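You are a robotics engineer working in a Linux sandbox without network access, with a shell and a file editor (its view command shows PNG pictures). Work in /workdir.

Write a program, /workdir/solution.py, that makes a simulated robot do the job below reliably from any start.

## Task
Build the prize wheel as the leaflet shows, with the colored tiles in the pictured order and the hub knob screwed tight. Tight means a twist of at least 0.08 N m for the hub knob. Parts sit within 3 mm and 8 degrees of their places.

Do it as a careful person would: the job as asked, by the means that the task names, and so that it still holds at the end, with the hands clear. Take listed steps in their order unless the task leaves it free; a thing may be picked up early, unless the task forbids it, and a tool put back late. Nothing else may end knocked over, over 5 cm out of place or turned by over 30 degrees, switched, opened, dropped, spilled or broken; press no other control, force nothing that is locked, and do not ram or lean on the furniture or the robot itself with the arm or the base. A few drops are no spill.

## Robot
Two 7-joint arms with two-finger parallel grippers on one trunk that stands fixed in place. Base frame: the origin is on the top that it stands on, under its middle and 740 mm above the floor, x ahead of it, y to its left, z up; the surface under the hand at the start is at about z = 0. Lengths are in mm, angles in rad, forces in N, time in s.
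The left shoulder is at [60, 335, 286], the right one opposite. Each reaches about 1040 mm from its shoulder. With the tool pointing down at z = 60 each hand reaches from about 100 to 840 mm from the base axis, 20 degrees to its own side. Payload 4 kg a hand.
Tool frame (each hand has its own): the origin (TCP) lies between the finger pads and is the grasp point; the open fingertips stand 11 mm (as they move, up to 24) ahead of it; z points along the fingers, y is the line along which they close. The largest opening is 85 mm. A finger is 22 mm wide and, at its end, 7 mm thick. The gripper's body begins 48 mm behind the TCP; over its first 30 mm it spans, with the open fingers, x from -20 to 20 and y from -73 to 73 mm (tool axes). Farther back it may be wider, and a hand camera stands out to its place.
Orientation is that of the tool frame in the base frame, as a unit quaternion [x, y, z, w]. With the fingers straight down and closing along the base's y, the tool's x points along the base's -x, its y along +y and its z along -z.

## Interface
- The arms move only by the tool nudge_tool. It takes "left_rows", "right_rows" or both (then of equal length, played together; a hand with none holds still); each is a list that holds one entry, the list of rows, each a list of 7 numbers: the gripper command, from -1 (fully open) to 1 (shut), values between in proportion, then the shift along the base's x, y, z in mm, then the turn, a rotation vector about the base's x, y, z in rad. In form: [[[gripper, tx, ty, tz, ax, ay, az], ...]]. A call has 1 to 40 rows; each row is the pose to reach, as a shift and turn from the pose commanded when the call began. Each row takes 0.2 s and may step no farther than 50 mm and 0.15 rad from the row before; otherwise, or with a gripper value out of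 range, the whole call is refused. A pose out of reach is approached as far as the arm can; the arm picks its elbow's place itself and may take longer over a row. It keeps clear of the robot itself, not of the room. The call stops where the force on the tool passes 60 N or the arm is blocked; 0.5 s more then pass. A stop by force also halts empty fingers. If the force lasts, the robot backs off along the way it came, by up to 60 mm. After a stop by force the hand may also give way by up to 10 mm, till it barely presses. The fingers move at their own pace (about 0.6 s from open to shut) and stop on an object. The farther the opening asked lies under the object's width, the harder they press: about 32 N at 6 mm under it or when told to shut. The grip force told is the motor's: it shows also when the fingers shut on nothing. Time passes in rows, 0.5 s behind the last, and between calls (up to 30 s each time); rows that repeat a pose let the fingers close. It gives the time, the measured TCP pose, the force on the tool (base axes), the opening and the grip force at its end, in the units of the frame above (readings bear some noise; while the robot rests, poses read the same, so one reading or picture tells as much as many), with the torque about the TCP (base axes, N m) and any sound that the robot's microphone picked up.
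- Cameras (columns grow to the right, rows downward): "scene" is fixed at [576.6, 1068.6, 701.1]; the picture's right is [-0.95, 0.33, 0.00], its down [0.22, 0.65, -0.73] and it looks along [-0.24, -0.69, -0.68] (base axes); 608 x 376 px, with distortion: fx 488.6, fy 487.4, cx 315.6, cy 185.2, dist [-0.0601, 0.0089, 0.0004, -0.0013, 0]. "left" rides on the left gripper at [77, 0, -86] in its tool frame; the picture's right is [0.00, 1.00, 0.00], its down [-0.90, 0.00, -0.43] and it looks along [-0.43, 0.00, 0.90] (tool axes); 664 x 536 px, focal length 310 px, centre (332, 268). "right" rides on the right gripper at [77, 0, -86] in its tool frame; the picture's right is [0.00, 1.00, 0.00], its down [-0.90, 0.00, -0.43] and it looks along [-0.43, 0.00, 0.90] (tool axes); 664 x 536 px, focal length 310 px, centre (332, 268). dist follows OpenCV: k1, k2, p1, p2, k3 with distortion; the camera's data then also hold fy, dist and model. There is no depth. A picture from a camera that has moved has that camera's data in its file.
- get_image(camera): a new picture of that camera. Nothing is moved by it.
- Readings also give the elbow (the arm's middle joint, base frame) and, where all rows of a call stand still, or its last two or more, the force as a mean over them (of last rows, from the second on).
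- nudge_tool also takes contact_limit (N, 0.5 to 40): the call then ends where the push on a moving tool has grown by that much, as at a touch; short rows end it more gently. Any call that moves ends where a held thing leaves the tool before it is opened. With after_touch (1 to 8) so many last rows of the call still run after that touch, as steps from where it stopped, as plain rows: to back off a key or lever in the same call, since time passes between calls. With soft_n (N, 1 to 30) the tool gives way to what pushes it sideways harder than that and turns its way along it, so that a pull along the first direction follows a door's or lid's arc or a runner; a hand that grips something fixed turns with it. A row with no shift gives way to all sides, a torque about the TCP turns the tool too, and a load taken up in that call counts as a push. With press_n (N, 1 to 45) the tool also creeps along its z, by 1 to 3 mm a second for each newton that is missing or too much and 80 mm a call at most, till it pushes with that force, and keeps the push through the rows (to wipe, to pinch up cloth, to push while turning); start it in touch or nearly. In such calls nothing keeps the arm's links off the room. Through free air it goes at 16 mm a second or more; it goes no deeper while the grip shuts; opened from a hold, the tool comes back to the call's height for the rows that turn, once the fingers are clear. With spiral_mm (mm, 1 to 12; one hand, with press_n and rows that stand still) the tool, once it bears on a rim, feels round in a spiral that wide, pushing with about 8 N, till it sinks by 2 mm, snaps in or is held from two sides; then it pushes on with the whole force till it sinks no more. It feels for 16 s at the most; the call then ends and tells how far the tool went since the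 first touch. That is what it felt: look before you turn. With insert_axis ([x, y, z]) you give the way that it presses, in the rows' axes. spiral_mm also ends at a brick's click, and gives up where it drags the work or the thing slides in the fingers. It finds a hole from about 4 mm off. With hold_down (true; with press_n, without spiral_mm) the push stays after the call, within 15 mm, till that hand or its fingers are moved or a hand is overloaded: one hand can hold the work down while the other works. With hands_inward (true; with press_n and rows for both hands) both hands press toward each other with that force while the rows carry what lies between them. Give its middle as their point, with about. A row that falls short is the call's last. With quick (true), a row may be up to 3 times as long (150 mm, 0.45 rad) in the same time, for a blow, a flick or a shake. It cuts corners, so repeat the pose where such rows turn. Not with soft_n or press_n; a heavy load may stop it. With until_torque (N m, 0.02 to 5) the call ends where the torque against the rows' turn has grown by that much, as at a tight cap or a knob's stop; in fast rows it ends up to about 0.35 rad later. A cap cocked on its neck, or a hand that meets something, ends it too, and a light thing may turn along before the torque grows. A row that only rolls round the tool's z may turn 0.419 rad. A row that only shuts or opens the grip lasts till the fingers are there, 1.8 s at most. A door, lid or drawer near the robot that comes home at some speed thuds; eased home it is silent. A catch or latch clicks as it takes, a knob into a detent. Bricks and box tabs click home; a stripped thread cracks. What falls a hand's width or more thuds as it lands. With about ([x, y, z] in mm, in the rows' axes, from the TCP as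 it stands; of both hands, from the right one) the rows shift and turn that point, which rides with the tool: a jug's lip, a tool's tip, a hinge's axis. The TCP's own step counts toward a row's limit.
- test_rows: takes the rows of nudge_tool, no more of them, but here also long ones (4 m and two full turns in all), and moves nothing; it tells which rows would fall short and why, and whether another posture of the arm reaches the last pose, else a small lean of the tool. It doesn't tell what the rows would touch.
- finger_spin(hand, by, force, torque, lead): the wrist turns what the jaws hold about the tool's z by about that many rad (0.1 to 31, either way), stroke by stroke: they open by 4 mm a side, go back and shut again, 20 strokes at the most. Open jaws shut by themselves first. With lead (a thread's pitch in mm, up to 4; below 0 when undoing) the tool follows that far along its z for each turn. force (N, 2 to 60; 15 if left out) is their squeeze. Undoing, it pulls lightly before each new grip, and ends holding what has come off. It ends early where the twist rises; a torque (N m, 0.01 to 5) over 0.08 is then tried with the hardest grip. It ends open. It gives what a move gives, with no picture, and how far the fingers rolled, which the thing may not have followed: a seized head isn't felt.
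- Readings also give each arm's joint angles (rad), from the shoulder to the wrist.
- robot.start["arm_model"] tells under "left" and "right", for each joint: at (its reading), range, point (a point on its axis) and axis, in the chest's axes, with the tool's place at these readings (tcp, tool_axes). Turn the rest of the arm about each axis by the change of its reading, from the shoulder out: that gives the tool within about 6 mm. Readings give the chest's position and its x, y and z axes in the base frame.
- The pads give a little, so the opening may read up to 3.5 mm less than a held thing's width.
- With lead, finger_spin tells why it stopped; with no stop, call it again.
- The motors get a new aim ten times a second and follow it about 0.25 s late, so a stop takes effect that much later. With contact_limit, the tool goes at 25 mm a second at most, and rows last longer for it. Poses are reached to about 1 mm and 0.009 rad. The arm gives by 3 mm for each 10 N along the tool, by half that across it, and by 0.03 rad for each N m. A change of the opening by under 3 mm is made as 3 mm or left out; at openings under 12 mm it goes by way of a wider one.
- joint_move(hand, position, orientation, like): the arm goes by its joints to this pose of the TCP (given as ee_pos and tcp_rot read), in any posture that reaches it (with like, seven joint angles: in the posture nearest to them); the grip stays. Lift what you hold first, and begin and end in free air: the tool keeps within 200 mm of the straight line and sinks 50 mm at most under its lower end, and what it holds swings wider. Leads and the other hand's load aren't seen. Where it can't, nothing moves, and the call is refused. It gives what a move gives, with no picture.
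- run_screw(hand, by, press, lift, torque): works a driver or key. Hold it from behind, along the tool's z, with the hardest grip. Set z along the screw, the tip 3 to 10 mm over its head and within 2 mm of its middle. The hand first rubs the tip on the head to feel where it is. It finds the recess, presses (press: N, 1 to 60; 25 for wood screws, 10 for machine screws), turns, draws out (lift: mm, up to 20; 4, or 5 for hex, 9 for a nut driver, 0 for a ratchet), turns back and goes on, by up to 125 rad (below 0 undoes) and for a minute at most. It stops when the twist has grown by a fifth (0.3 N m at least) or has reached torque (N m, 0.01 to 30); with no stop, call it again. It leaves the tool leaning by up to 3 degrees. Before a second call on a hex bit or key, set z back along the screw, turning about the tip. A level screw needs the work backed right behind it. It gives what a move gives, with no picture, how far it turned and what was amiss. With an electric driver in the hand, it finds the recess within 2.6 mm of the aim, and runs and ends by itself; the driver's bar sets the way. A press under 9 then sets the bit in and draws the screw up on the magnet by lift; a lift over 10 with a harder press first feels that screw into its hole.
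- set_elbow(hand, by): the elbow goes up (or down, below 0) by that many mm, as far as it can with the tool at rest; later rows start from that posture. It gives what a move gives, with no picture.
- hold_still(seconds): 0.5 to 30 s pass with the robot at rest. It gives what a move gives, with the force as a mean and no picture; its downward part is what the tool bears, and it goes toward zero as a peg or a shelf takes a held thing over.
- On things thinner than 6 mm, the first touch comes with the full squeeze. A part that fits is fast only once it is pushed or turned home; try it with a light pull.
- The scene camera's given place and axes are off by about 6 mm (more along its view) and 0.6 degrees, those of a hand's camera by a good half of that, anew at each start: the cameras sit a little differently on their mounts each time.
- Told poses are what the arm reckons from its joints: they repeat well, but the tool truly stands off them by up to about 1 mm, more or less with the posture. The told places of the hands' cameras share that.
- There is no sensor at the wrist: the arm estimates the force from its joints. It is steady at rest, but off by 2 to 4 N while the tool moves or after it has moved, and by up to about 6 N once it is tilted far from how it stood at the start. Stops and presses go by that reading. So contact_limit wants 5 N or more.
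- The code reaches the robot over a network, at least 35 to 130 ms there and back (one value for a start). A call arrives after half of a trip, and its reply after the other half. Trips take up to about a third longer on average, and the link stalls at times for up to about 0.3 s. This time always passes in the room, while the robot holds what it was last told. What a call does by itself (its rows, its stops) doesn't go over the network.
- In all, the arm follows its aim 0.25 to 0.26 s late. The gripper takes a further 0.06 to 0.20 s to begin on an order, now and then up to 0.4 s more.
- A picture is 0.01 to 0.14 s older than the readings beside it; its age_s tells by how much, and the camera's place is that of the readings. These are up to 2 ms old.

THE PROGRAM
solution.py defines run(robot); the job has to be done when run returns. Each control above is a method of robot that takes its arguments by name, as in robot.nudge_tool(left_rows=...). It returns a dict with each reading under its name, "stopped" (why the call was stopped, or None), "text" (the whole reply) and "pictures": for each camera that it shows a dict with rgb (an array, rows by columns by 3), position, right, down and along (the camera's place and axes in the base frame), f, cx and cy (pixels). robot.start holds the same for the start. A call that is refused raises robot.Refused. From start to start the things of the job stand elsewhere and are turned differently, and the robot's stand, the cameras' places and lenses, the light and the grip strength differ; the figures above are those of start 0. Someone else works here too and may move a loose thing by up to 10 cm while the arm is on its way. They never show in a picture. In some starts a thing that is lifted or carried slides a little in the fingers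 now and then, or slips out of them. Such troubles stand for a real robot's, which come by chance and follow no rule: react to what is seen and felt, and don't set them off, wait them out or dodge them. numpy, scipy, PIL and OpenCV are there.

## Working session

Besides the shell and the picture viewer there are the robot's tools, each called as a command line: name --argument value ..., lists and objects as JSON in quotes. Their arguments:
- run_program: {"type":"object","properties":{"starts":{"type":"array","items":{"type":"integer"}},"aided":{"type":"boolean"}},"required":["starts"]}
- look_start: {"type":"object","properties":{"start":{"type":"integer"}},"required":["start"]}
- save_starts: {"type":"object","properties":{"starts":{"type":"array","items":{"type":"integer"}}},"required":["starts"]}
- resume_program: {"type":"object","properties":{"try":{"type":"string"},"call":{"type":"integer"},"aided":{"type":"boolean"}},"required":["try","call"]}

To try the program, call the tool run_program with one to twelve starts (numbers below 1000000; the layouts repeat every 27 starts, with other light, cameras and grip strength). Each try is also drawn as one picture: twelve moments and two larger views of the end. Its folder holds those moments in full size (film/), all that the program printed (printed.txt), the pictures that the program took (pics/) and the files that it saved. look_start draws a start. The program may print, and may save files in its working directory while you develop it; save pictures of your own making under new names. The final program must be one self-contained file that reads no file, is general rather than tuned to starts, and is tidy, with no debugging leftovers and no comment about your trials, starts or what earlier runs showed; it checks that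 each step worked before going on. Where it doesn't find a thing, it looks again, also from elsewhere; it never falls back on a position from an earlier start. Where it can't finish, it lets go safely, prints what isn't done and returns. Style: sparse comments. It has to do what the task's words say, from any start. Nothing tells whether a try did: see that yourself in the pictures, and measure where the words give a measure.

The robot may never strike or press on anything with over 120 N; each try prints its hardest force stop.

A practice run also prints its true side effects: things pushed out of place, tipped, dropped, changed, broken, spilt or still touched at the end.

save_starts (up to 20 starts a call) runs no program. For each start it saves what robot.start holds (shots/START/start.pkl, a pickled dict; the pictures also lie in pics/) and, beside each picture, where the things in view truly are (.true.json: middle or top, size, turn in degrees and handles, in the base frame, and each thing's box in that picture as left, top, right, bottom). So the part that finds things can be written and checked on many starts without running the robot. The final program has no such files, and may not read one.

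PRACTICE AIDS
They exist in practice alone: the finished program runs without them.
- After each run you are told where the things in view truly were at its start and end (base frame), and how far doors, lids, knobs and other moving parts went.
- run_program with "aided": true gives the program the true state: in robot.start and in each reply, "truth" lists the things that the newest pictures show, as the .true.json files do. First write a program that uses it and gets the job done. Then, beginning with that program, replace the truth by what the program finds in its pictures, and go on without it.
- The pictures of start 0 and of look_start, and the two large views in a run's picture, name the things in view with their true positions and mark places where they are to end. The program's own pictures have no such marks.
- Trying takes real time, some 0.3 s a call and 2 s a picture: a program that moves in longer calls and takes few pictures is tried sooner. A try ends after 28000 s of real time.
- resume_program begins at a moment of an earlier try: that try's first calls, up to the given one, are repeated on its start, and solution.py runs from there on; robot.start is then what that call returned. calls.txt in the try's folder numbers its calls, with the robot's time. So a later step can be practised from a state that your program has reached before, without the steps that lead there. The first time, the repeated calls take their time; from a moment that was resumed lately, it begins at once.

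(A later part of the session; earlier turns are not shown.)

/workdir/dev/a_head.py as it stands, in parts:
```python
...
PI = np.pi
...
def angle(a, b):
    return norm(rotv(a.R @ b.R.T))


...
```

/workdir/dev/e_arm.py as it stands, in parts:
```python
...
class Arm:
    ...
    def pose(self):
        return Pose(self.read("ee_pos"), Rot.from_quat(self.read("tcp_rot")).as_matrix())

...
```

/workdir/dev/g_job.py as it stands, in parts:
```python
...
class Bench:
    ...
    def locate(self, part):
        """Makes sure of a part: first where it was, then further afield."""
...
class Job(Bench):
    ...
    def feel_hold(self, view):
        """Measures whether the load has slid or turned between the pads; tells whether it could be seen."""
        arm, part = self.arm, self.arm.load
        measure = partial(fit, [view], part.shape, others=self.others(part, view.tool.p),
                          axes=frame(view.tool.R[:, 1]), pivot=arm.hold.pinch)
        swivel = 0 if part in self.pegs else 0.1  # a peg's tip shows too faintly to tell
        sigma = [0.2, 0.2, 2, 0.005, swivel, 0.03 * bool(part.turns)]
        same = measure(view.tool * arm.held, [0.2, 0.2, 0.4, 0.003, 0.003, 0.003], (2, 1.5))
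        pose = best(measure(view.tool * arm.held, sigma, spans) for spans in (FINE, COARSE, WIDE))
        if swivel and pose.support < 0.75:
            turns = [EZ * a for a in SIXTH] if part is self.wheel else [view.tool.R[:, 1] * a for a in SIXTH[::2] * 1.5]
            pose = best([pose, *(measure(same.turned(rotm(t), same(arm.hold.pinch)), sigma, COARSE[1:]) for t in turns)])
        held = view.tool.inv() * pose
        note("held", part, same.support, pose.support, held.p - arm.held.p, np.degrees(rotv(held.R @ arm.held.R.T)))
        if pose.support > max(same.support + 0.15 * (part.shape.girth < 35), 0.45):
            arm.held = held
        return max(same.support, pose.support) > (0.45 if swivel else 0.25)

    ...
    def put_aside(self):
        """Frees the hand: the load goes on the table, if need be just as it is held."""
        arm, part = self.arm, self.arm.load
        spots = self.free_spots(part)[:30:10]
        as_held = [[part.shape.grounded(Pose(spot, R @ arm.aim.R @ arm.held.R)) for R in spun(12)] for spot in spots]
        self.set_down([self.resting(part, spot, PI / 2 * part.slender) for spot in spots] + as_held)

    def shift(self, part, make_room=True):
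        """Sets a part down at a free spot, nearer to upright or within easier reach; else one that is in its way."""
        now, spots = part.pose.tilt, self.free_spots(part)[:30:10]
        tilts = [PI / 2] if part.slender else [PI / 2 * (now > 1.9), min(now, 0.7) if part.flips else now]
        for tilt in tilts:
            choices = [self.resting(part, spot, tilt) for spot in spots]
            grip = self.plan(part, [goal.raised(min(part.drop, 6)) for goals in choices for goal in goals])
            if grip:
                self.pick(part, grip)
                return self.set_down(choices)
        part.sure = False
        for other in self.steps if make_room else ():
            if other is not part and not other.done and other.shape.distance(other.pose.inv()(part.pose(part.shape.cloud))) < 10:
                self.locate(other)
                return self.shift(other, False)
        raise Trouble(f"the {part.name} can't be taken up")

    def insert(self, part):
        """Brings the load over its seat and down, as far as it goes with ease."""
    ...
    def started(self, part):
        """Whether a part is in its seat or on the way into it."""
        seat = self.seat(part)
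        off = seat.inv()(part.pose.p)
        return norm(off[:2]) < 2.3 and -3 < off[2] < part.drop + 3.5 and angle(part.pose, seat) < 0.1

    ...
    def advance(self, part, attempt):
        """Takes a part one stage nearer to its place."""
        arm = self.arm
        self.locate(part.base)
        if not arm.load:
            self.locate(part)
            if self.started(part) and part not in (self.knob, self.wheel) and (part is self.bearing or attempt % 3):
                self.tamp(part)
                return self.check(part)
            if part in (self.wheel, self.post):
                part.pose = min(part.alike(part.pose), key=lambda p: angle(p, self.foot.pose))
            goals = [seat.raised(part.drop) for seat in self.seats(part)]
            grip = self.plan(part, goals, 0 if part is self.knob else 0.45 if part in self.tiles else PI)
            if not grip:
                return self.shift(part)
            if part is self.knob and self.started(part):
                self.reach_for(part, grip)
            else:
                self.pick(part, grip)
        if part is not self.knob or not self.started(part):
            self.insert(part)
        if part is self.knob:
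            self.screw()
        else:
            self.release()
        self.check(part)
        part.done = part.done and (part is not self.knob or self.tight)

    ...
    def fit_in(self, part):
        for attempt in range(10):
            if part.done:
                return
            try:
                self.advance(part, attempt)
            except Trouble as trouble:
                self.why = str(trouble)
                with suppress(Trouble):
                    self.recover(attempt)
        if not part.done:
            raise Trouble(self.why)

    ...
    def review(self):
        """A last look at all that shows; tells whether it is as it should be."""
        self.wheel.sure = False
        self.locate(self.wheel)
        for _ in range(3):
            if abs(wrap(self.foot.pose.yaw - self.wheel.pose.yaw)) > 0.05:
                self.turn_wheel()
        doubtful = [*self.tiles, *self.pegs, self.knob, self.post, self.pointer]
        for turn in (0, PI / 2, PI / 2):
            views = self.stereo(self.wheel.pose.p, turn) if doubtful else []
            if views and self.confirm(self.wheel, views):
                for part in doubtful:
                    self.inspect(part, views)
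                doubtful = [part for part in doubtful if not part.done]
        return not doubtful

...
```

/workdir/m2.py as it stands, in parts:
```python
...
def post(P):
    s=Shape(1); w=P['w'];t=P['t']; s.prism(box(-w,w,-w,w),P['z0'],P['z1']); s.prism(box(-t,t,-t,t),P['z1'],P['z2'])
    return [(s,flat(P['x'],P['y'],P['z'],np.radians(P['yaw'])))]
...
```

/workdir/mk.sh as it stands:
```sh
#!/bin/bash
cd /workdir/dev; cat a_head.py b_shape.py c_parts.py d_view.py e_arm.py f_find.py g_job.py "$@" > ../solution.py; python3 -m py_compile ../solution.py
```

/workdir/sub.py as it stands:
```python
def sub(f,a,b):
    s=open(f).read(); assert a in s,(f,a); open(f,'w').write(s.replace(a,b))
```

```bash
cd /workdir; cat dev/d_view.py dev/f_find.py
```

```text
# ---------------------------------------------------------------- pictures

def sample(image, uv):
    uv = uv.astype(np.float32)
    return cv2.remap(image, uv[..., 0], uv[..., 1], cv2.INTER_LINEAR, borderMode=cv2.BORDER_CONSTANT)


def told_camera(picture):
    axes = np.array([picture["right"], picture["down"], picture["along"]], float).T
    return Pose(picture["position"], Rot.from_matrix(axes).as_matrix())


# Log(R/G), log(B/G) and log(G), each less that of the table.
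COLOURS = {
    "table": (0, 0, 0), "wood": (0.28, -0.19, 0), "brown": (0.42, -0.08, -0.9), "black": (0.11, 0.17, -0.9),
    "white": (0.12, 0.15, 0.3), "pink": (0.66, 0.39, -0.3), "red": (1.0, 0.15, -0.9), "orange": (0.68, -0.5, -0.2),
    "yellow": (0.28, -0.75, 0), "green": (-0.34, -0.37, -0.2), "teal": (-0.7, 0.13, -0.1),
    "dark teal": (-0.34, -0.03, -0.8), "blue": (-0.24, 0.64, -0.6), "purple": (0.46, 0.73, -0.9),
    "pale orange": (0.6, -0.22, -0.1)}
TOLD_MOUNT = Pose((77, 0, -85.7), np.array([(0, 1, 0), (-0.90272, 0, -0.43023), (-0.43023, 0, 0.90272)]).T)


class Camera:
    def __init__(self, mount):
        self.mount = mount
        self.table, self.table_share = np.zeros(3), 0.0

    def classify(self, rgb):
        """The index in COLOURS of each pixel; the green table serves as the colour reference."""
        log = np.log(cv2.GaussianBlur(rgb.astype(np.float32), (0, 0), 0.8) + 4)
        tones = np.dstack([log[..., 0] - log[..., 1], log[..., 2] - log[..., 1], log[..., 1]])
        some = tones[::4, ::4].reshape(-1, 3)
        greens = some[(some[:, 0] + some[:, 1] < -0.08) & (some[:, 0] < 0.03) & (some[:, 2] > 4.1)]
        if len(greens):
            greens = greens[np.abs(greens - np.median(greens, 0))[:, :2].max(1) < 0.08]
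        if len(greens) / len(some) > min(self.table_share, 0.15):
            self.table, self.table_share = np.median(greens, 0), len(greens) / len(some)
        weights = np.float32([1, 1, 0.15])
        known = np.float32(list(COLOURS.values())) * weights
        return (((tones - np.float32(self.table)) * weights) @ known.T - (known ** 2).sum(1) / 2).argmax(2)


class View:
    """A picture, with the pose of the tool that carried the camera; the scene camera has no fingers."""

    def __init__(self, picture, camera, tool, gap=None):
        self.rgb, self.camera, self.tool, self.gap = picture["rgb"], camera, tool, gap
        self.f, self.centre = picture["f"], np.array([picture["cx"], picture["cy"]]) - 0.5
        self.size = np.array(self.rgb.shape[1::-1])
        if "dist" in picture:
            before, after = (np.array([[self.f, 0, self.centre[0]], [0, fy, self.centre[1]], [0, 0, 1]])
                             for fy in (picture["fy"], self.f))
            self.rgb = cv2.undistort(self.rgb, before, np.array(picture["dist"], float), None, after)
        self.lab = cv2.GaussianBlur(cv2.cvtColor(self.rgb.astype(np.float32) / 255, cv2.COLOR_RGB2Lab), (0, 0), 0.7)
        self.hand = Shape() if gap is None else hand_shape(round(max(gap, 0) * 2) / 2, 0.8, False)

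    @property
    def cam(self):
        return self.tool * self.camera.mount

    @cached_property
    def labels(self):
        return self.camera.classify(self.rgb)

    @cached_property
    def blueness(self):
        red, green, blue = cv2.split(cv2.GaussianBlur(self.rgb.astype(np.float32), (0, 0), 0.7) + 12)
        return 30 * np.log(2 * blue / (red + green))

    @cached_property
    def unhidden(self):
        return 1 - self.silhouette(self.hand, self.tool, np.zeros(2), 1, self.size)

    def coloured(self, colours):
        return np.isin(self.labels, [i for i, name in enumerate(COLOURS) if name in colours]).astype(np.uint8) & self.unhidden

    def shows(self, shape, pose, colours):
        """The number of pixels in the shape's outline that have one of the colours, and of all in it."""
        mask = self.silhouette(shape, pose, np.zeros(2), 1, self.size) & self.unhidden
        return np.array([np.count_nonzero(mask & self.coloured(colours)), np.count_nonzero(mask)])

    def silhouette(self, shape, pose, corner, scale, size):
        mask = np.zeros(tuple(size[::-1]), np.uint8)
        for hull in shape.patch:
            uv = np.clip((self.project(pose(hull)) - corner) * scale, -2e4, 2e4)
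            cv2.fillConvexPoly(mask, cv2.convexHull(np.round(uv * 16).astype(np.int32)), 1, cv2.LINE_8, 4)
        return mask

    def project(self, X):
        cam = self.cam
        q = (X - cam.p) @ cam.R
        return q[..., :2] / np.maximum(q[..., 2:], 1) * self.f + self.centre

    def rays(self, uv):
        xy = (np.asarray(uv, float) - self.centre) / self.f
        return unit(np.concatenate([xy, np.ones_like(xy[..., :1])], -1) @ self.cam.R.T)

    def on_level(self, uv, z):
        d, eye = self.rays(uv), self.cam.p
        return eye + d * (z - eye[2]) / np.minimum(d[..., 2:], -0.05)

    def sees(self, X, others=()):
        uv = self.project(X)
        seen = ((uv > 4) & (uv < self.size - 5)).all(1)
        for shape, pose in ((self.hand, self.tool), *others):
            back = pose.inv()
            seen[seen] = ~shape.hides(back(X[seen]), back(self.cam.p))
        return seen

    def depths(self, shape, pose, uv):
        """How many pixels inside the shape's outline the points lie."""
        corner = np.floor(uv.min((0, 1))) - 6
        mask = self.silhouette(shape, pose, corner, 2, (2 * (uv.max((0, 1)) - corner + 6)).astype(int))
        return sample(cv2.distanceTransform(mask, cv2.DIST_L2, 3), 2 * (uv - corner)) / 2

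    def match(self, shape, pose, span, others=()):
        """Edge points of a part, the gradients of their picture offsets, these offsets and their weights."""
        cam = self.cam
        P, T, W, shades = shape.edges(pose.inv()(cam.p))
        seen = self.sees(pose(P), others)
        X, T, W, shades = pose(P[seen]), T[seen] @ pose.R.T, W[seen], shades[seen]
        if not len(X):
            return X, X, W, W, W
        uv = self.project(X)
        along = unit(self.project(X + 0.05 * T) - uv + 1e-12)
        normal = np.c_[-along[:, 1], along[:, 0]]
        left, depth, right = self.depths(shape, pose, np.array([uv - 2 * normal, uv, uv + 2 * normal]))
        if shape.brass and abs(pose.axis[2]) < 0.7:  # lying, it mirrors the table, but yellower
            image, shades, W = self.blueness, np.sign(left - right), W * (depth < 1.1)
        else:  # edges just inside the outline would be taken for it
            image, W = self.lab, W * ((shades != 0) | (depth < 1.1) | (depth > 3.8))
        offset, contrast = nearest_edges(image, uv, normal, shades, span)
        q = (X - cam.p) @ cam.R
        gradient = np.c_[normal, -(normal * q[:, :2]).sum(1) / q[:, 2]] * self.f / q[:, 2:] @ cam.R.T
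        return tuple(a[W > 0] for a in (X, gradient, offset, W * np.clip((contrast - 0.8) / 3, 0, 1), W))


def colour_share(views, shape, pose, colours):
    hits, pixels = sum(view.shows(shape, pose, colours) for view in views)
    return hits / max(pixels, 60)


def nearest_edges(image, uv, normal, shades, span):
    """Offset along each normal to the best edge in the image, and that edge's contrast."""
    t = np.arange(-span - 1, span + 1.01, 0.5)
    along = np.c_[-normal[:, 1], normal[:, 0]]
    profile = sum(sample(image, (uv + s * along)[:, None] + t[None, :, None] * normal[:, None]) for s in (-1, 0, 1)) / 3
    rise = np.atleast_3d(profile[:, 3:] - profile[:, :-3]) / 1.5
    slope = np.where(shades[:, None], np.maximum(rise[..., 0] * shades[:, None], 0), np.linalg.norm(rise, axis=2))
    t = t[1:-2] + 0.25
    mid = slope[:, 1:-1]
    peak = (mid >= slope[:, :-2]) & (mid > slope[:, 2:])
    score = np.where(peak, np.minimum(mid, 12) * np.exp(-0.5 * (t[1:-1] / (0.7 * span)) ** 2), 0)
    k, i = score.argmax(1) + 1, np.arange(len(uv))
    a, b, c = slope[i, k - 1], slope[i, k], slope[i, k + 1]
    offset = t[k] + 0.25 * (a - c) / np.minimum(a - 2 * b + c, -1e-6)
    found = score.max(1) > 0
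    return np.where(found, offset, span), np.where(found, b, 0)


def robust_step(J, offset, weight, prior, pull, span):
    step = np.zeros(J.shape[1])
    for _ in range(5):
        w = weight / (1 + ((offset - J @ step) / (0.3 * span)) ** 2)
        step = np.linalg.solve(J.T @ (J * w[:, None]) + prior, J.T @ (w * offset) + prior @ pull)
    return step


def agreement(residual, weight, full):
    return float((np.minimum(2 * weight, full) * (np.abs(residual) < 0.8)).sum() / full.sum())


WIDE, COARSE, FINE = (18, 13, 10, 7, 5, 3, 2, 1.5), (10, 7, 5, 3, 2, 1.5), (4, 3, 2, 1.5)
SIXTH = np.radians(range(-28, 29, 4))


def best(poses):
    return max(poses, key=lambda pose: pose.support)


def fit(views, shape, pose, sigma, spans=FINE, others=(), axes=None, pivot=(0, 0, 0)):
    """Refines a pose on the edges in the views. sigma: how far the pivot may shift (mm) and turn (rad) along the axes.

    The result carries its support, the share of visible edges that were found, and their count.
    """
    axes = np.eye(3) if axes is None else axes
    anchor = pose
    prior = np.diag(1 / np.maximum(sigma, 1e-5) ** 2)
    support = count = 0
    for span in spans:
        X, G, offset, weight, full = (np.concatenate(a) for a in zip(*(v.match(shape, pose, span, others) for v in views)))
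        count = len(X)
        if count < 12:
            support = 0
            break
        J = np.c_[G @ axes, np.cross(X - pose(pivot), G) @ axes]
        pull = np.r_[(anchor(pivot) - pose(pivot)) @ axes, rotv(anchor.R @ pose.R.T) @ axes]
        step = robust_step(J, offset, weight, prior, pull, span)
        pose = pose.turned(rotm(axes @ step[3:]), pose(pivot)).shifted(axes @ step[:3])
        support = agreement(offset - J @ step, weight, full)
    pose = Pose(pose.p, pose.R)
    pose.support, pose.count = support, count
    return pose


def fit_mount(views, mount, pose):
    """Fits the hand camera's mount to the finger pads and to the wheel, which lies level in the views."""
    prior = np.diag(1 / np.array([5, 5, 5, 0.008, 0.008, 0.008, 20, 20, 2, 0.3]) ** 2)
    camera = views[0].camera
    camera.mount = mount
    pose = fit(views[-1:], WHEEL, pose, [5, 5, 0.1, 0, 0, 0.2], COARSE)
    for span in (*WIDE, 1.5):
        rows = []
        for v in views:
            hand = v.hand
            for shape, at, moves in ((pads_shape(v.gap), v.tool, 0), (WHEEL, pose, 1)):
                v.hand = hand if moves else Shape()
                X, G, offset, weight, full = v.match(shape, at, span)
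                J = np.c_[-G @ v.tool.R, -np.cross(X - v.cam.p, G) @ v.tool.R, moves * G, moves * np.cross(X - at.p, G)[:, 2]]
                rows.append((J, offset, weight, full))
        J, offset, weight, full = (np.concatenate(a) for a in zip(*rows))
        pull = np.r_[TOLD_MOUNT.p - camera.mount.p, rotv(TOLD_MOUNT.R @ camera.mount.R.T), 0, 0, 0, 0]
        step = robust_step(J, offset, weight, prior, pull, span)
        camera.mount = camera.mount.turned(rotm(step[3:6])).shifted(step[:3])
        pose = pose.turned(rotm(EZ * step[9])).shifted(step[6:9])
    mount, camera.mount = camera.mount, TOLD_MOUNT
    mount.support = agreement(offset - J @ step, weight, full)
    return mount


# ---------------------------------------------------------------- finding things

class Blob:
    """A patch of a part's colours in a view, on a coarse grid."""
    SIZE = np.array([96, 96])

    def __init__(self, view, outline):
        (u, v), radius = cv2.minEnclosingCircle(outline)
        self.view, self.uv, self.radius = view, np.array([u, v]), radius
        self.scale = 48 / (2 * radius + 6)
        self.corner = self.uv - 48 / self.scale
        mask = cv2.drawContours(np.zeros_like(view.unhidden), [outline], 0, 1, -1)
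        warp = np.c_[np.eye(2), -self.corner] * self.scale
        self.mask, self.unhidden, table = (cv2.warpAffine(m, warp, (96, 96))
                                           for m in (mask, view.unhidden, view.coloured(["table"])))
        around = cv2.dilate(self.mask, np.ones((13, 13))) & self.unhidden & (1 - self.mask)
        self.on_table = (around & table).sum() > 0.4 * around.sum()

    def sized_like(self, shape, point):
        cam = self.view.cam
        return 0.4 * shape.girth < self.radius * ((point - cam.p) @ cam.axis) / self.view.f < 1.7 * shape.extent

    def compare(self, shape, pose):
        """How well the shape's silhouette covers the patch, and the ray on which its origin would do so best."""
        whole = self.view.silhouette(shape, pose, self.corner, self.scale, self.SIZE)
        seen = whole & self.unhidden
        a, b = cv2.moments(self.mask, True), cv2.moments(seen, True)
        uv = self.view.project(pose.p)
        if not a["m00"] or not b["m00"]:
            return 0.0, self.view.rays(uv)
        shift = np.array([a[m] / a["m00"] - b[m] / b["m00"] for m in ("m10", "m01")]) / self.scale
        overlap = np.count_nonzero(seen & self.mask) / np.count_nonzero(seen | self.mask)
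        return overlap * min(1, 1.6 * b["m00"] / whole.sum()), self.view.rays(uv + shift)


def blobs(view, colours):
    mask = cv2.morphologyEx(view.coloured(colours), cv2.MORPH_CLOSE, np.ones((3, 3)))
    outlines, links = cv2.findContours(cv2.morphologyEx(mask, cv2.MORPH_OPEN, np.ones((3, 3))),
                                       cv2.RETR_CCOMP, cv2.CHAIN_APPROX_SIMPLE)
    return [o for i, o in enumerate(outlines) if links[0, i, 3] < 0 and cv2.contourArea(o) > 14]


def meet(views, rays, z):
    """The point nearest to the rays; a single ray is cut at the height z."""
    across = [np.eye(3) - np.outer(d, d) for d in rays]
    level = 1e-4 * np.outer(EZ, EZ)
    return np.linalg.solve(sum(across) + level, sum(m @ v.cam.p for m, v in zip(across, views)) + level @ EZ * z)


def cover(group, shape, pose, rounds):
    for _ in range(rounds):
        rays = [blob.compare(shape, pose)[1] for blob in group]
        pose = Pose(meet([blob.view for blob in group], rays, pose.p[2]), pose.R)
    pose.overlap = float(np.mean([blob.compare(shape, pose)[0] for blob in group]))
    return pose


def blob_groups(views, part):
    """Patches of a fitting size, one from each view, with the point at which their rays meet."""
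    for colours in part.colours:
        found = [[(v, o, v.rays(cv2.minEnclosingCircle(o)[0])) for o in blobs(v, colours)] for v in views]
        for group in product(*found):
            _, outlines, rays = zip(*group)
            point = meet(views, rays, part.level + part.shape.middle[2])
            miss = max(norm(np.cross(point - v.cam.p, d)) for v, d in zip(views, rays))
            ahead = all((point - v.cam.p) @ d > 40 for v, d in zip(views, rays))
            if ahead and miss < 2 + 0.25 * part.shape.extent and -12 < point[2] < 115 and norm(point) < 1150:
                group = [Blob(v, o) for v, o in zip(views, outlines)]
                if all(blob.sized_like(part.shape, point) for blob in group):
                    yield group, point


def settled(views, part, pose, others):
    """Fits the nearest pose in which the part would rest on a level surface."""
    tilt = min(part.tilts, key=lambda t: abs(t - pose.tilt))
    pose = pose.turned(swing(pose.axis, polar(np.sin(tilt), heading(pose.axis), np.cos(tilt))))
    pose = fit(views, part.shape, pose, [4, 4, 4 * (len(views) > 1), 0, 0, 0.2], COARSE[2:], others)
    if pose(part.shape.cloud)[:, 2].min() < 3:
        pose = fit(views, part.shape, part.shape.grounded(pose), [4, 4, 0.2, 0, 0, 0.2], COARSE[2:], others)
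    return pose


def sightings(views, part, others=()):
    """Poses at which the part may be, the likeliest first. One view alone takes it to lie at its usual height."""
    shape, found = part.shape, []
    sigma = [5, 5, 0.5, 0, 0, 0.2] if len(views) == 1 else [4, 4, 4, 0.2, 0.2, 0.2]
    for group, point in blob_groups(views, part):
        tried = [cover(group, shape, Pose(point - R @ shape.middle, R), 2) for R in part.rests]
        fits = []
        for pose in tried[:1] + tried[-1:] + sorted(tried[1:-1], key=lambda p: -p.overlap)[:6]:
            pose = cover(group, shape, pose, 2)
            if pose.overlap > 0.35:
                fits.append(cover(group, shape, fit(views, shape, pose, sigma, COARSE[1:], others), 0))
        if fits:
            pose = max(fits, key=merit)
            for ray in (blob.view.rays(blob.uv) for blob in group * (len(group) > 1)):
                moved = (fit(views, shape, pose.shifted(ray * d), sigma, COARSE[2:], others) for d in (-5, 5))
                pose = max([pose, *(cover(group, shape, p, 0) for p in moved)], key=merit)
            calm = cover(group, shape, settled(views, part, pose, others), 0)
            pose = calm if merit(calm) > merit(pose) - 0.16 else pose
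            pose.on_table = group[0].on_table
            found.append(pose)
    return sorted((pose for pose in found if pose.overlap > 0.4), key=merit, reverse=True)


def merit(pose):
    return pose.overlap + pose.support
```

```bash
cd /workdir; cat dev/e_arm.py dev/dbg.py; cat lg.sh resume.txt
```

```text
# ---------------------------------------------------------------- arms

CRUISE, OVERHEAD = 100.0, 320.0  # heights that clear the kit, and the leaflet too


class Trouble(Exception):
    """A step did not work out."""


def hand_down(p, yaw, lean=0.0):
    """The tool pointing down, its camera looking toward yaw; a positive lean raises the camera."""
    return Pose(p, rotm(EZ * yaw) @ np.diag([-1.0, 1, -1]) @ rotm(EY * lean))


class Kinematics:
    def __init__(self, start, hand):
        model = start["arm_model"][hand]
        chest = Pose(start["chest position"], Rot.from_matrix(np.array(start["chest axes"]).T).as_matrix())
        self.zero, self.limits = np.array(model["at"]), np.array(model["range"])
        self.points, self.axes = chest(model["point"]), unit(np.array(model["axis"]) @ chest.R.T)
        self.tool = chest * Pose(model["tcp"], Rot.from_matrix(np.array(model["tool_axes"]).T).as_matrix())
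        self.shoulder = np.r_[self.points[0, :2], self.points[1, 2]]
        self.upper = norm(self.points[3] - self.points[1])
        self.fore = norm(self.points[5] - self.points[3])
        self.hand = norm(self.tool.p - self.points[5])

    def forward(self, q):
        R, t, points, axes = np.eye(3), np.zeros(3), [], []
        for p, a, angle in zip(self.points, self.axes, q - self.zero):
            points.append(R @ p + t)
            axes.append(R @ a)
            S = rotm(a * angle)
            t, R = t + R @ (p - S @ p), R @ S
        return Pose(t, R) * self.tool, np.array(points), np.array(axes)

    def solve(self, pose, margin=0.08):
        """Joint angles for a pose with the elbow up, or None where that is out of reach."""
        wrist = pose.p - self.hand * pose.axis - self.shoulder
        c = (wrist @ wrist - self.upper ** 2 - self.fore ** 2) / (2 * self.upper * self.fore)
        if not np.cos(self.limits[3, 1]) < c < 0.93:
            return None
        bend = np.arccos(c)
        lift = np.arccos(wrist[2] / norm(wrist)) - np.arctan2(self.fore * np.sin(bend), self.upper + self.fore * c)
        q = np.array([heading(wrist) * self.axes[0, 2], lift, 0, bend, 0, max(PI - lift - bend, 0.3), 0])
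        at, _, axes = self.forward(q)
        q[6] = np.arctan2(np.cross(at.R[:, 0], pose.R[:, 0]) @ axes[6], at.R[:, 0] @ pose.R[:, 0])
        free = [0, 1, 3, 4, 5, 6]
        for _ in range(25):
            at, points, axes = self.forward(q)
            error = np.r_[(pose.p - at.p) / 300, rotv(pose.R @ at.R.T)]
            if np.abs(error).max() < 1e-3:
                q = wrap(q)
                room = np.minimum(q - self.limits[:, 0], self.limits[:, 1] - q) * [1, 1, 1, 3, 1, 1, 1]
                return q if room.min() > margin and q[5] > 0.15 else None
            J = np.c_[np.cross(axes, at.p - points) / 300, axes].T[:, free]
            step = np.linalg.solve(J.T @ J + 1e-4 * np.eye(6), J.T @ error)
            q[free] += step / max(1, np.abs(step).max() / 0.4)
        return None


class Arm:
    def __init__(self, robot, hand):
        self.robot, self.name, self.reading = robot, hand, robot.start
        self.kin, self.camera = Kinematics(robot.start, hand), Camera(TOLD_MOUNT)
        self.aim, self.doubt = self.pose, 1.0
        self.opening = 85.0
        self.load, self.held, self.width = None, None, 0.0

    def read(self, what):
        return self.reading[f"{self.name}_{what}"]

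    @property
    def pose(self):
        return Pose(self.read("ee_pos"), Rot.from_quat(self.read("tcp_rot")).as_matrix())

    @property
    def gap(self):
        return self.read("finger_gap")

    @property
    def joints(self):
        return np.array(self.read("joint angles"))

    def observe(self, pose, variance):
        """Blends a measured pose into the commanded one, from which the rows count."""
        if norm(pose.p - self.aim.p) > 2.5 or angle(pose, self.aim) > 0.025:
            self.doubt = 100.0
        gain = self.doubt / (self.doubt + variance)
        self.aim, self.doubt = between(self.aim, pose, gain), (1 - gain) * self.doubt + 0.004

    def view(self, picture):
        return View(picture, self.camera, told_camera(picture) * TOLD_MOUNT.inv(), self.gap)

    def look(self):
        view = self.view(self.robot.get_image(camera=self.name)["pictures"][self.name])
        self.observe(view.tool, 0.1)
        return view

    def call(self, control, **arguments):
        self.reading = getattr(self.robot, control)(**arguments)
        self.aim, self.doubt = self.pose, 0.6
        return self.reading["text"]

    def rows(self, poses):
        grip, rows, last = np.clip(1 - self.opening / 42.5, -1, 1), [], np.zeros(3)
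        for pose in poses:
            turn = rotv(pose.R @ self.aim.R.T)
            last = turn - 2 * PI * unit(turn) if norm(turn - last) > PI else turn
            rows.append(np.r_[grip, pose.p - self.aim.p, last].tolist())
        return {f"{self.name}_rows": [rows]}

    def play(self, poses, **options):
        """One call through the poses; tells whether it was stopped."""
        doubt = self.doubt
        self.call("nudge_tool", **self.rows(poses), **options)
        if not self.reading["stopped"] and "press_n" not in options:
            self.aim, self.doubt = poses[-1], doubt
            self.observe(self.pose, 2.0)
        if self.load and not self.holds():
            raise Trouble(f"the {self.load.name} slipped out")
        return bool(self.reading["stopped"])

    def follow(self, path, stride=40.0, **options):
        """Goes along a list of poses at an even pace, easing in and out; tells whether it was stopped."""
        path = [self.aim, *path]
        cost = [max(norm(b.p - a.p) / stride, angle(a, b) / 0.125, 1e-6) for a, b in zip(path, path[1:])]
        total = np.r_[0, np.cumsum(cost)]
        pace = np.ones(int(np.ceil(total[-1] + 1)))
        pace[[0, -1]] = 0.5
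        poses = []
        for s in np.cumsum(pace) / pace.sum() * total[-1]:
            i = min(np.searchsorted(total, s) - 1, len(path) - 2)
            poses.append(between(path[i], path[i + 1], (s - total[i]) / (total[i + 1] - total[i])))
        while poses:
            if norm(poses[0].p - self.aim.p) > 49 or angle(poses[0], self.aim) > 0.148:
                return True
            count = next((i for i, p in enumerate(poses[:40]) if angle(p, self.aim) > 2.9), 40)
            if self.play(poses[:count], **options):
                return True
            poses = poses[count:]
        return False

    def move(self, pose, stride=40.0, **options):
        return self.follow([pose], stride, **options)

    def press(self, force, rows=5, **options):
        self.play([self.aim] * rows, press_n=force, insert_axis=[0, 0, -1], **options)

    def grip(self, opening):
        self.opening = opening
        self.play([self.aim] * 2)

    def holds(self):
        return self.width - 4.5 < self.gap < self.width + 3

    def above(self, pose, height=CRUISE):
        """The pose, raised until the hand and its load are clear of that height."""
        lowest = pose(hand_shape(30).cloud)[:, 2].min()
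        if self.load:
            lowest = min(lowest, (pose * self.held)(self.load.shape.cloud)[:, 2].min())
        return pose.raised(max(height - lowest, 0))

    def route(self, goal, height):
        """Up to the height, across without passing the wrist's stop, and down to the goal."""
        start, end = self.above(self.aim, height), self.above(goal, height)
        q0, q1 = self.joints, self.kin.solve(goal, 0)
        if q1 is None:
            raise Trouble("a pose is out of reach")
        steps = np.linspace(0, 1, 21)
        chain = [self.kin.forward(q0 + s * (q1 - q0))[0] for s in steps]
        turns = [rotv(p.R @ c.R.T) for p, c in ((start, chain[0]), (end, chain[-1]))]
        path = []
        for s, c in zip(steps, chain):
            R = rotm((1 - s) * turns[0] + s * turns[1]) @ c.R
            pose = Pose(c.p + (1 - s) * (start.p - chain[0].p) + s * (end.p - chain[-1].p),
                        swing(R[:, 2], unit((1 - s) * start.axis + s * end.axis)) @ R)
            pose.p[2] = (1 - s) * start.p[2] + s * end.p[2]
            path.append(self.above(pose, height))
        return [*path, goal]

    def reaches(self, goal, height=CRUISE):
        """Asks the robot, which knows its own body."""
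        try:
            return "every row is in reach" in self.robot.test_rows(**self.rows(self.route(goal, height)))["text"]
        except (Trouble, self.robot.Refused):
            return False

    def travel(self, goal, height=CRUISE):
        stopped = self.follow(self.route(goal, height))
        if stopped or norm(self.pose.p - goal.p) > 6 or angle(self.pose, goal) > 0.06:
            raise Trouble("the arm did not get there")

# ---- development aids
import pickle as _pk
np.set_printoptions(precision=2, suppress=True, linewidth=170)
_N, _K, _T = [0], {}, {'time': 0, 'truth': {}}
def P(p):
    if p is None: return 'None'
    return f'{p.p} yaw {np.degrees(p.yaw):.1f} tilt {np.degrees(p.tilt):.1f}' + (f' sup {p.support:.2f}/{getattr(p, "count", 0)}' if hasattr(p, 'support') else '') + (f' iou {p.overlap:.2f}' if hasattr(p, 'overlap') else '')
def note(*a):
    with open('log.txt', 'a') as f:
        print(f'[{_T["time"]:.0f} v{_N[0]}]', *(x.name if isinstance(x, (Part, Arm)) else P(x) if isinstance(x, Pose) else f'{x:.2f}' if isinstance(x, float) else x for x in a), file=f)
_look = Arm.look
def _look2(self):
    v = _look(self)
    _N[0] += 1
    _K[self.name] = _K.get(self.name, 0) + 1
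    c = self.camera
    _pk.dump(dict(png=cv2.imencode('.png', v.rgb[:, :, ::-1])[1], k=_K[self.name], f=v.f, tool=(v.tool.p, v.tool.R), gap=v.gap, mount=(c.mount.p, c.mount.R), name=self.name, table=(c.table, c.table_share),
                  held=self.load and (self.load.name, self.held.p, self.held.R), truth=self.reading.get('truth'),
                  things=[(t.name, t.pose.p, t.pose.R) for t in _T['job'].things if t.pose]), open(f'v{_N[0]:03d}.pkl', 'wb'))
    return v
Arm.look = _look2
_call = Arm.call
def _call2(self, control, **o):
    r = _call(self, control, **o)
    _T['time'] = self.reading['time']
    extra = [l for l in r.split('\n') if not l.startswith(('time', 'left_', 'right_', 'chest', 'left joints', 'right joints', 'stops so far'))]
    o = {k: v for k, v in o.items() if not k.endswith('rows') and k != 'insert_axis'}
    if extra and not (o.get('contact_limit') and len(extra) == 1 and 'as much as was asked' in extra[0]):
        note('   ', self, control, o, 'F', self.read('ft_force'), 'gap', self.gap, extra)
    q = self.joints

    return r
Arm.call = _call2
_init = Job.__init__
def _init2(self, robot):
    _T['job'] = self
    _init(self, robot)
Job.__init__ = _init2
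_rec = Bench.recognise
def _rec2(self, part, views):
    r = _rec(self, part, views)
    note('recognise', part, r, part.pose)
    return r
Job.recognise = _rec2
_tinit = Trouble.__init__
def _tinit2(self, *a):
    _tinit(self, *a); note('TROUBLE', *a)
Trouble.__init__ = _tinit2
class _Count:
    def __init__(self, robot): self.r, self.n, self.start = robot, 0, robot.start; self.Refused = robot.Refused
    def __getattr__(self, k):
        f = getattr(self.r, k)
        def g(**a):
            self.n += 1
            return f(**a)
        return g
_SKIP = object()
def _enc(job, x):
    if isinstance(x, Pose): return ('@P', x.p, x.R)
    if isinstance(x, Part): return ('@T', job.things.index(x))
    if isinstance(x, Arm): return ('@A', x.name)
    if isinstance(x, (list, set, tuple)):
        r = [_enc(job, y) for y in x]
        return _SKIP if any(y is _SKIP for y in r) else ('@L', type(x).__name__, r)
    if x is None or isinstance(x, (int, float, str, bool, np.ndarray, np.generic)): return x
    return _SKIP
def _dec(job, arms, x):
    if isinstance(x, tuple):
        if x[0] == '@P': return Pose(x[1], x[2])
        if x[0] == '@T': return job.things[x[1]]
        if x[0] == '@A': return arms[x[1]]
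        return {'list': list, 'set': set, 'tuple': tuple}[x[1]](_dec(job, arms, y) for y in x[2])
    return x
_STATIC = {'things', 'steps', 'grips', 'rests', 'colours', 'tiles', 'pegs', 'overviews', 'entry', 'push', 'drop', 'level', 'seat', 'base', 'name', 'slender'}
def _objs(job):
    arms = sorted(job.arms, key=lambda a: a.name)
    return [job, *job.things, *arms, *(a.camera for a in arms), job.scene_camera]
def checkpoint(job, part):
    state = [{k: e for k, v in vars(o).items() if k not in _STATIC and (e := _enc(job, v)) is not _SKIP} for o in _objs(job)]
    _pk.dump((job.robot.n, state), open(f'ck{job.robot.n}.pkl', 'wb'))
    note('CHECKPOINT', job.robot.n, part)
def _find_ck(robot):
    import glob
    cands = [l.split() for l in open('/workdir/resume.txt') if l.strip()]
    def dist(f):
        st = _pk.load(open(f, 'rb'))[1]
        arms = [s for s in st if 'aim' in s]
        return sum(norm(s['aim'][1] - np.array(robot.start[h + '_ee_pos'])) for s, h in zip(arms, ('left', 'right')))
    return min((c[0] for c in cands), key=dist)
def run(robot):
    r = _Count(robot)
    job = Job(r)
    if robot.start['time'] > 1:
        r.n, state = _pk.load(open(_find_ck(robot), 'rb'))
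        arms = {a.name: a for a in job.arms}
        for o, s in zip(_objs(job), state):
            for k, v in s.items(): setattr(o, k, _dec(job, arms, v))
    if 'tweak' in globals(): tweak(job)
    job.run()
_reaches = Arm.reaches
def _reaches2(self, goal, height=CRUISE):
    r = _reaches(self, goal, height)
    if not r:
        try: t = self.robot.r.test_rows(**self.rows(self.route(goal, height)))['text']; self.robot.n += 1
        except Exception as e: t = repr(e)
        note('    unreachable', goal, self.joints, self.kin.solve(goal), t[:400])
    return r
Arm.reaches = _reaches2
#!/bin/bash
# lg.sh run [from-pattern] : compact log
f=$(ls -d /workdir/runs/$1* | head -1)/log.txt
sed -n "/${2:-.}/,\$p" $f | grep -v "confirm\| held \|inspect.*tile\|finger_spin" | cut -c1-150
/workdir/runs/030_start4/ck462.pkl
/workdir/runs/030_start19/ck464.pkl
/workdir/runs/030_start1/ck516.pkl
```

```bash
cd /workdir; sed -n 255,298p dev/g_job.py; cat off.py; cat fake.py; ls runs | tail -15; ./lg.sh 031 | head -70
```

```text
        newest = fit(views[-1:], part.shape, pose, [0.3] * 3 + [0] * 3, (1.5,), others)
        note("confirm", part, pose, newest.support)
        part.sure = pose.support > 0.4 and (newest.support > 0.4 or newest.count < 25)
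        if part.sure:
            self.accept(part, pose, views)
        return part.sure

    def locate(self, part):
        """Makes sure of a part: first where it was, then further afield."""
        guide = self.wheel if part is self.foot else part.base
        if part.done and not part.sure and guide.done and part is not self.wheel:
            guide.sure = False
            self.locate(guide)
        near = part.pose.p
        for turn in (0, PI / 2):
            views = [] if part.sure else self.stereo(part.pose(part.shape.middle), turn)
            if part.sure or part.done and views and self.confirm(part, views) or self.recognise(part, views):
                return
        tried = []
        for view in self.scan(near):
            for pose in self.spotted([view], part)[:3]:
                if all(norm(pose.p - p) > 50 for p in tried):
                    tried.append(pose.p)
                    if self.recognise(part, self.stereo(pose.p)):
                        return
        raise Trouble(f"the {part.name} is not to be seen")

    def park(self, arm):
        side = np.sign(arm.kin.shoulder[1])
        spot = np.array([*self.ground[1], 220]) if arm is self.arm else np.array([260, 250 * side, OVERHEAD + 30])
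        arm.travel(hand_down(spot, heading(spot - arm.kin.shoulder) + PI), CRUISE if arm is self.arm else OVERHEAD)

    def calibrate(self):
        """Fits the hand camera's mount on the wheel, seen from three sides."""
        arm, wheel, height = self.arm, self.wheel, OVERHEAD
        for _ in range(4):
            views = []
            inward = heading(arm.kin.shoulder - wheel.pose.p)
            for turn in sorted((-2, 0, 2), key=lambda t: t * np.sign(arm.joints[6])):
                arm.travel(hand_down([*wheel.pose.p[:2], 135], inward + turn), height)
                views.append(arm.look())
                height = CRUISE
            if self.recognise(wheel, views[-1:]):
                wheel.pose, mount = WHEEL.grounded(wheel.pose.levelled()), TOLD_MOUNT
import sys,glob,pickle,types
sys.path.insert(0,'/workdir')
import os
for _f in ['a_head','b_shape','c_parts','d_view','e_arm','f_find','g_job']:
    if os.path.exists(f'/workdir/dev/{_f}.py'): exec(compile(open(f'/workdir/dev/{_f}.py').read(),_f,'exec'))
from grid import *
np.set_printoptions(precision=2, suppress=True, linewidth=170)
def P(p):
    if p is None: return 'None'
    return f'{p.p} yaw {np.degrees(p.yaw):.1f} tilt {np.degrees(p.tilt):.1f}' + (f' sup {p.support:.2f}/{p.count}' if hasattr(p, 'support') else '') + (f' iou {p.overlap:.2f}' if hasattr(p,'overlap') else '')
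def RD(run): return sorted(glob.glob(f'/workdir/runs/{run}*'))[0]
def LV(run,n):
    d=pickle.load(open(f'{RD(run)}/v{n:03d}.pkl','rb'))
    cam=Camera(Pose(*d['mount']))
    if d.get('table') is not None: cam.table,cam.table_share=d['table']
    rgb=cv2.imdecode(d['png'],1)[:,:,::-1].copy() if 'png' in d else cv2.imread(sorted(glob.glob(f'{RD(run)}/pics/*_{d["name"]}.png'))[d['k']])[:,:,::-1].copy()
    v=View(dict(rgb=rgb,f=d['f'],cx=332,cy=268),cam,Pose(*d['tool']),d['gap']); v.d=d; v.n=n
    return v
def SV(s):
    st=pickle.load(open(f'/workdir/shots/{s}/start.pkl','rb')); out=[]
    for c in ('scene','left','right'):
        p=st['pictures'][c]
        v=View(p,Camera(Pose()),told_camera(p)) if c=='scene' else View(p,Camera(TOLD_MOUNT),told_camera(p)*TOLD_MOUNT.inv(),st[c+'_finger_gap'])
        v.n=f'{s}{c}'; out.append(v)
    return out
PAL=np.array([(150,190,150),(110,160,205),(30,50,100),(20,20,20),(255,255,255),(200,130,255),(0,0,220),(0,120,255),(0,240,240),(0,150,0),(180,180,0),(90,90,0),(230,60,0),(160,0,130),(100,170,255)],np.uint8)
def lab(v,s=0.5):
    im=PAL[v.labels]; im[v.unhidden==0]//=3
    im=cv2.resize(im,None,fx=s,fy=s,interpolation=cv2.INTER_NEAREST); cv2.putText(im,str(getattr(v,'n','')),(3,14),0,0.5,(255,0,255),1); return im
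def over(v,items=(),box=None,s=1.0,gain=1.25,others=()):
    box=box or (0,0,664,536); box=[int(max(b,0)) for b in box]
    im=v.rgb[box[1]:box[3],box[0]:box[2],::-1]
    im=cv2.resize(im,None,fx=s,fy=s,interpolation=cv2.INTER_CUBIC if s>=1 else cv2.INTER_AREA); im=(255*(im/255.)**(1/gain)).astype(np.uint8)
    for sh,po in items:
        X=po(sh.edges(po.inv()(v.cam.p))[0]); X=X[v.sees(X,others)]
        for q in (v.project(X)-box[:2]+.5)*s-.5: cv2.circle(im,(int(q[0]*16),int(q[1]*16)),10,(255,0,255),-1,cv2.LINE_AA,4)
    cv2.putText(im,str(getattr(v,'n','')),(3,14),0,0.5,(255,255,0),1)
    return im
def around(v,p,r):
    u=v.project(np.array(p,float)); return (u[0]-r,u[1]-r,u[0]+r,u[1]+r)
def note(*a): pass
from off import *
def note(*a): pass
class FakeRobot:
    class Refused(Exception): pass
    def __init__(s,n): s.start=pickle.load(open(f'/workdir/shots/{n}/start.pkl','rb'))
    def test_rows(s,**k): return {'text':'every row is in reach'}
_src=open('/workdir/dev/dbg.py').read()
exec(_src[_src.index('_SKIP = object()'):_src.index('def checkpoint')])
def load(ck,n):
    job=Job(FakeRobot(n)); _,state=pickle.load(open(ck,'rb'))
    arms={a.name:a for a in job.arms}
    for o,s in zip(_objs(job),state):
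        for k,v in s.items(): setattr(o,k,_dec(job,arms,v))
    return job
022_start0
023_start0
024_start0
025_start0
026_start0
027_start0
028_start0
029_start0
030_start1
030_start19
030_start2
030_start4
030_start8
031_start4
032_start19
[0 v0] CHECKPOINT 462 washer
[0 v0] plan washer 16.96 [10.86 18.81  8.5 ] yaw -120.0 tilt 125.0 26
[607 v3] taken washer [396.78 616.16  19.36] yaw -3.9 tilt 89.9 sup 0.75/28 [ 2.04  0.12 -0.1 ]
[609 v3] TROUBLE a pose is out of reach
[609 v3] TROUBLE a pose is out of reach
[609 v3]     unreachable [483.76 501.99  29.78] yaw 30.0 tilt 165.1 [-0.57  0.64 -0.18  2.47  2.39  0.72 -0.39] None Trouble('a pose is out of reach')
[626 v6] recognise washer True [494.41 508.79   2.06] yaw -179.6 tilt 0.0
[626 v6] plan washer 2.87 [ 0.    0.   22.67] yaw -120.0 tilt 180.0 26
[635 v9] taken washer [494.62 508.32   1.97] yaw -179.8 tilt 0.1 sup 0.78/122 [0.19 0.02 0.54]
[646 v11] touch washer [ 0.49  0.2  -0.17] [-0.4, 0.4, 2.3]
[648 v11] press washer 7 [ 0.49  0.2  -0.27] [-1.3, 0.5, 7.1]
[648 v12] in washer True [-0.41 -0.29 -0.1 ] yaw 0.0 tilt 0.2
[654 v14] inspect washer 0.73 0.89 [0.3  0.1  0.27] 0.17
[654 v14] CHECKPOINT 509 knob
[654 v14] plan knob 30.36 [ -6.5   -3.75 -27.  ] yaw -150.0 tilt 40.0 17.80
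[672 v17] taken knob [391.2  598.9   21.28] yaw -165.2 tilt 179.4 sup 0.81/176 [-0.16  0.14  0.01]
[692 v20] recognise knob True [489.61 515.51  15.3 ] yaw -153.7 tilt 96.9
[692 v20] plan knob 13.07 [-15.62   0.    11.68] yaw -0.0 tilt 110.0 29.60
[704 v23] taken knob [489.35 515.68  15.33] yaw -153.7 tilt 97.2 sup 0.42/108 [-0.25 -0.04 -0.04]
[721 v26] recognise knob True [495.05 565.34  13.46] yaw 76.4 tilt 68.0
[721 v26] plan knob 6.82 [ 7.02 -0.   21.06] yaw -0.0 tilt 155.0 29.60
[730 v29] taken knob [494.37 565.51  11.72] yaw 75.6 tilt 68.5 sup 0.66/147 [ 0.05 -0.21  0.49]
[746 v32] recognise knob True [514.86 529.55  12.76] yaw 150.0 tilt 0.0
[746 v32] plan knob 0.08 [ 0.    0.   22.62] yaw -0.0 tilt 180.0 29.60
[753 v35] taken knob [514.97 528.7   11.74] yaw 149.9 tilt 0.2 sup 0.80/120 [-0.39  0.    0.5 ]
[763 v37] touch knob [-0.43  0.08  5.24] [-0.1, 0.0, 0.8]
[764 v37] press knob 7 [-0.43  0.08  5.14] [-1.1, 0.3, 6.6]
[764 v38] in knob True [-0.2   0.09  5.06] yaw -0.3 tilt 0.0
[932 v40] inspect knob 0.81 0.94 [-0.37 -0.02 -0.09] 0.21
[932 v40] CHECKPOINT 601 post
[932 v40] plan post 1.34 [-1.33  0.   32.23] yaw 180.0 tilt 175.0 14
[945 v43] taken post [231.89 440.21  44.77] yaw -135.1 tilt 0.3 sup 0.74/107 [-0.08  0.08 -0.32]
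[956 v45] touch post [-0.12  0.13  1.21] [-0.1, -0.4, 2.3]
[957 v45] press post 10 [0.18 0.03 1.21] [-0.5, 0.3, 10.4]
[959 v45] press post 18 [0.38 0.03 1.11] [-1.5, 0.7, 18.4]
[959 v46] in post True [-0.68 -0.28  1.22] yaw -0.2 tilt 0.1
[965 v48] inspect post 0.91 0.89 [-0.05  0.34 -0.06] 0.61
[965 v48] CHECKPOINT 627 pointer
[965 v48] plan pointer 7.21 [-9.08  0.   21.47] yaw 180.0 tilt 155.0 24
[973 v51] taken pointer [158.89 382.67  22.42] yaw -135.0 tilt 0.1 sup 0.83/224 [ 0.08 -0.09 -0.34]
[983 v53] touch pointer [-0.86 -0.14  0.48] [-1.0, 0.4, 1.2]
[985 v53] press pointer 10 [-0.56  0.06  0.38] [-1.7, -0.4, 11.1]
[985 v54] in pointer True [ 0.3  -0.29  0.23] yaw -0.2 tilt 0.1
[990 v56] inspect pointer 0.88 0.86 [-0.08  0.54  0.53] 3.80
[994 v58] plan peg 0.03 [ 0.    0.   31.29] yaw 60.0 tilt 180.0 9.60
[1001 v61] taken peg [437.55 373.44  48.87] yaw 3.5 tilt 0.0 sup 0.74/60 [ 0.63 -0.02 -0.11]
[1012 v65] inspect peg 0.90 0.63 [-0.13 -0.03  0.53] 0.17
[1012 v65] inspect peg 0.98 0.59 [-0.01  0.2   0.54] 0.19
[1012 v65] inspect peg 0.84 0.68 [0.03 0.13 0.57] 0.15
[1012 v65] inspect peg 0.64 0.61 [0.36 0.05 0.04] 0.46
[1012 v65] inspect peg 0.68 0.65 [-0.02 -0.09  0.15] 0.23
[1012 v65] inspect peg 0.94 0.68 [0.4  0.18 0.64] 0.17
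[1012 v65] inspect knob 0.74 0.94 [-0.33  0.13  0.42] 0.02
[1012 v65] inspect post 0.95 0.36 [0.86 0.06 0.02] 0.65
[1012 v65] inspect pointer 0.88 0.91 [0.14 0.73 0.93] 2.35
```

```bash
cd /workdir; cat > /tmp/p1.py <<'EOF'
import sys; sys.path.insert(0,'/workdir')
from sub import sub
f='dev/g_job.py'
sub(f,'''        if pose.support > max(same.support + 0.15 * (part.shape.girth < 35), 0.45):
''','''        if pose.support > max(same.support + 0.15 * (part.shape.girth < 35), 0.62 if angle(held, arm.held) > 0.15 else 0.45):
''')
sub(f,'''        tilts = [PI / 2] if part.slender else [PI / 2 * (now > 1.9), min(now, 0.7) if part.flips else now]
        for tilt in tilts:
''','''        tilts = [1.4, PI / 2, now] if now > 1.9 else [0, min(now, 0.7 if part.flips else 1.2)]
        for tilt in [PI / 2] if part.slender else tilts:
''')
sub(f,'''        doubtful = [*self.tiles, *self.pegs, self.knob, self.post, self.pointer]
''','''        doubtful = [*self.tiles, *self.pegs, self.knob, self.pointer]
''')
sub(f,'''        self.locate(part.base)
        if not arm.load:
''','''        self.locate(part.base)
        if part.base is self.post and not self.started(self.post):
            self.post.done = False
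            return self.put_aside() if arm.load else None
        if not arm.load:
''')
sub(f,'''            if part.done:
                return
            try:
''','''            if part.done or not part.base.done:
                return
            try:
''')
EOF
cat sub.py; python3 /tmp/p1.py && ./mk.sh dbg.py
```

```text
def sub(f,a,b):
    s=open(f).read(); assert a in s,(f,a); open(f,'w').write(s.replace(a,b))
```

resume_program --try "030_start1" --call 516

```text
start 1: the program ran to its end; ended at 817 s after 37 calls; force stops 0; side effects: none; picture: runs/033_start1/film.png
truly, at the start (base frame, mm): prize wheel foot middle [382.0, -292.0, 36.0], turned 135.0 degrees; ball bearing middle [739.0, -373.0, 12.0], turned 141.0 degrees; wooden wheel middle [595.0, -481.0, 16.0], turned 139.0 degrees; prize tile middle [206.0, -226.0, 7.0], turned 141.0 degrees; brass peg middle [718.0, -399.0, 27.0], turned 135.0 degrees; prize tile middle [361.0, -45.0, 7.0], turned 144.0 degrees; brass peg middle [690.0, -371.0, 27.0], turned 135.0 degrees; prize tile middle [175.0, -57.0, 7.0], turned 136.0 degrees; brass peg middle [661.0, -343.0, 27.0], turned 135.0 degrees; prize tile middle [130.0, -130.0, 7.0], turned 120.0 degrees; brass peg middle [633.0, -314.0, 27.0], turned 135.0 degrees; prize tile middle [307.0, -118.0, 7.0], turned 170.0 degrees; brass peg middle [605.0, -286.0, 27.0], turned 135.0 degrees; prize tile middle [286.0, 37.0, 7.0], turned 122.0 degrees; brass peg middle [576.0, -258.0, 27.0], turned 135.0 degrees; nylon washer middle [698.0, -320.0, 17.0], turned 135.0 degrees
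truly, at the end (base frame, mm): prize wheel foot middle [382.0, -292.0, 36.0], turned 135.0 degrees; ball bearing middle [406.0, -317.0, 22.0], turned 170.0 degrees; wooden wheel middle [406.0, -317.0, 41.0], turned 136.0 degrees; prize tile middle [348.0, -303.0, 37.0], turned -104.0 degrees; brass peg middle [428.0, -227.0, 49.0], turned 168.0 degrees; prize tile middle [365.0, -360.0, 37.0], turned -44.0 degrees; brass peg middle [495.0, -291.0, 49.0], turned 137.0 degrees; prize tile middle [422.0, -373.0, 37.0], turned 16.0 degrees; brass peg middle [473.0, -381.0, 49.0], turned 136.0 degrees; prize tile middle [463.0, -331.0, 37.0], turned 76.0 degrees; brass peg middle [384.0, -407.0, 49.0], turned 106.0 degrees; prize tile middle [448.0, -275.0, 37.0], turned 136.0 degrees; brass peg middle [317.0, -343.0, 49.0], turned 136.0 degrees; prize tile middle [389.0, -260.0, 37.0], turned -164.0 degrees; brass peg middle [339.0, -253.0, 49.0], turned 136.0 degrees; nylon washer middle [406.0, -316.0, 59.0], turned 142.0 degrees
The prize wheel is built.
```

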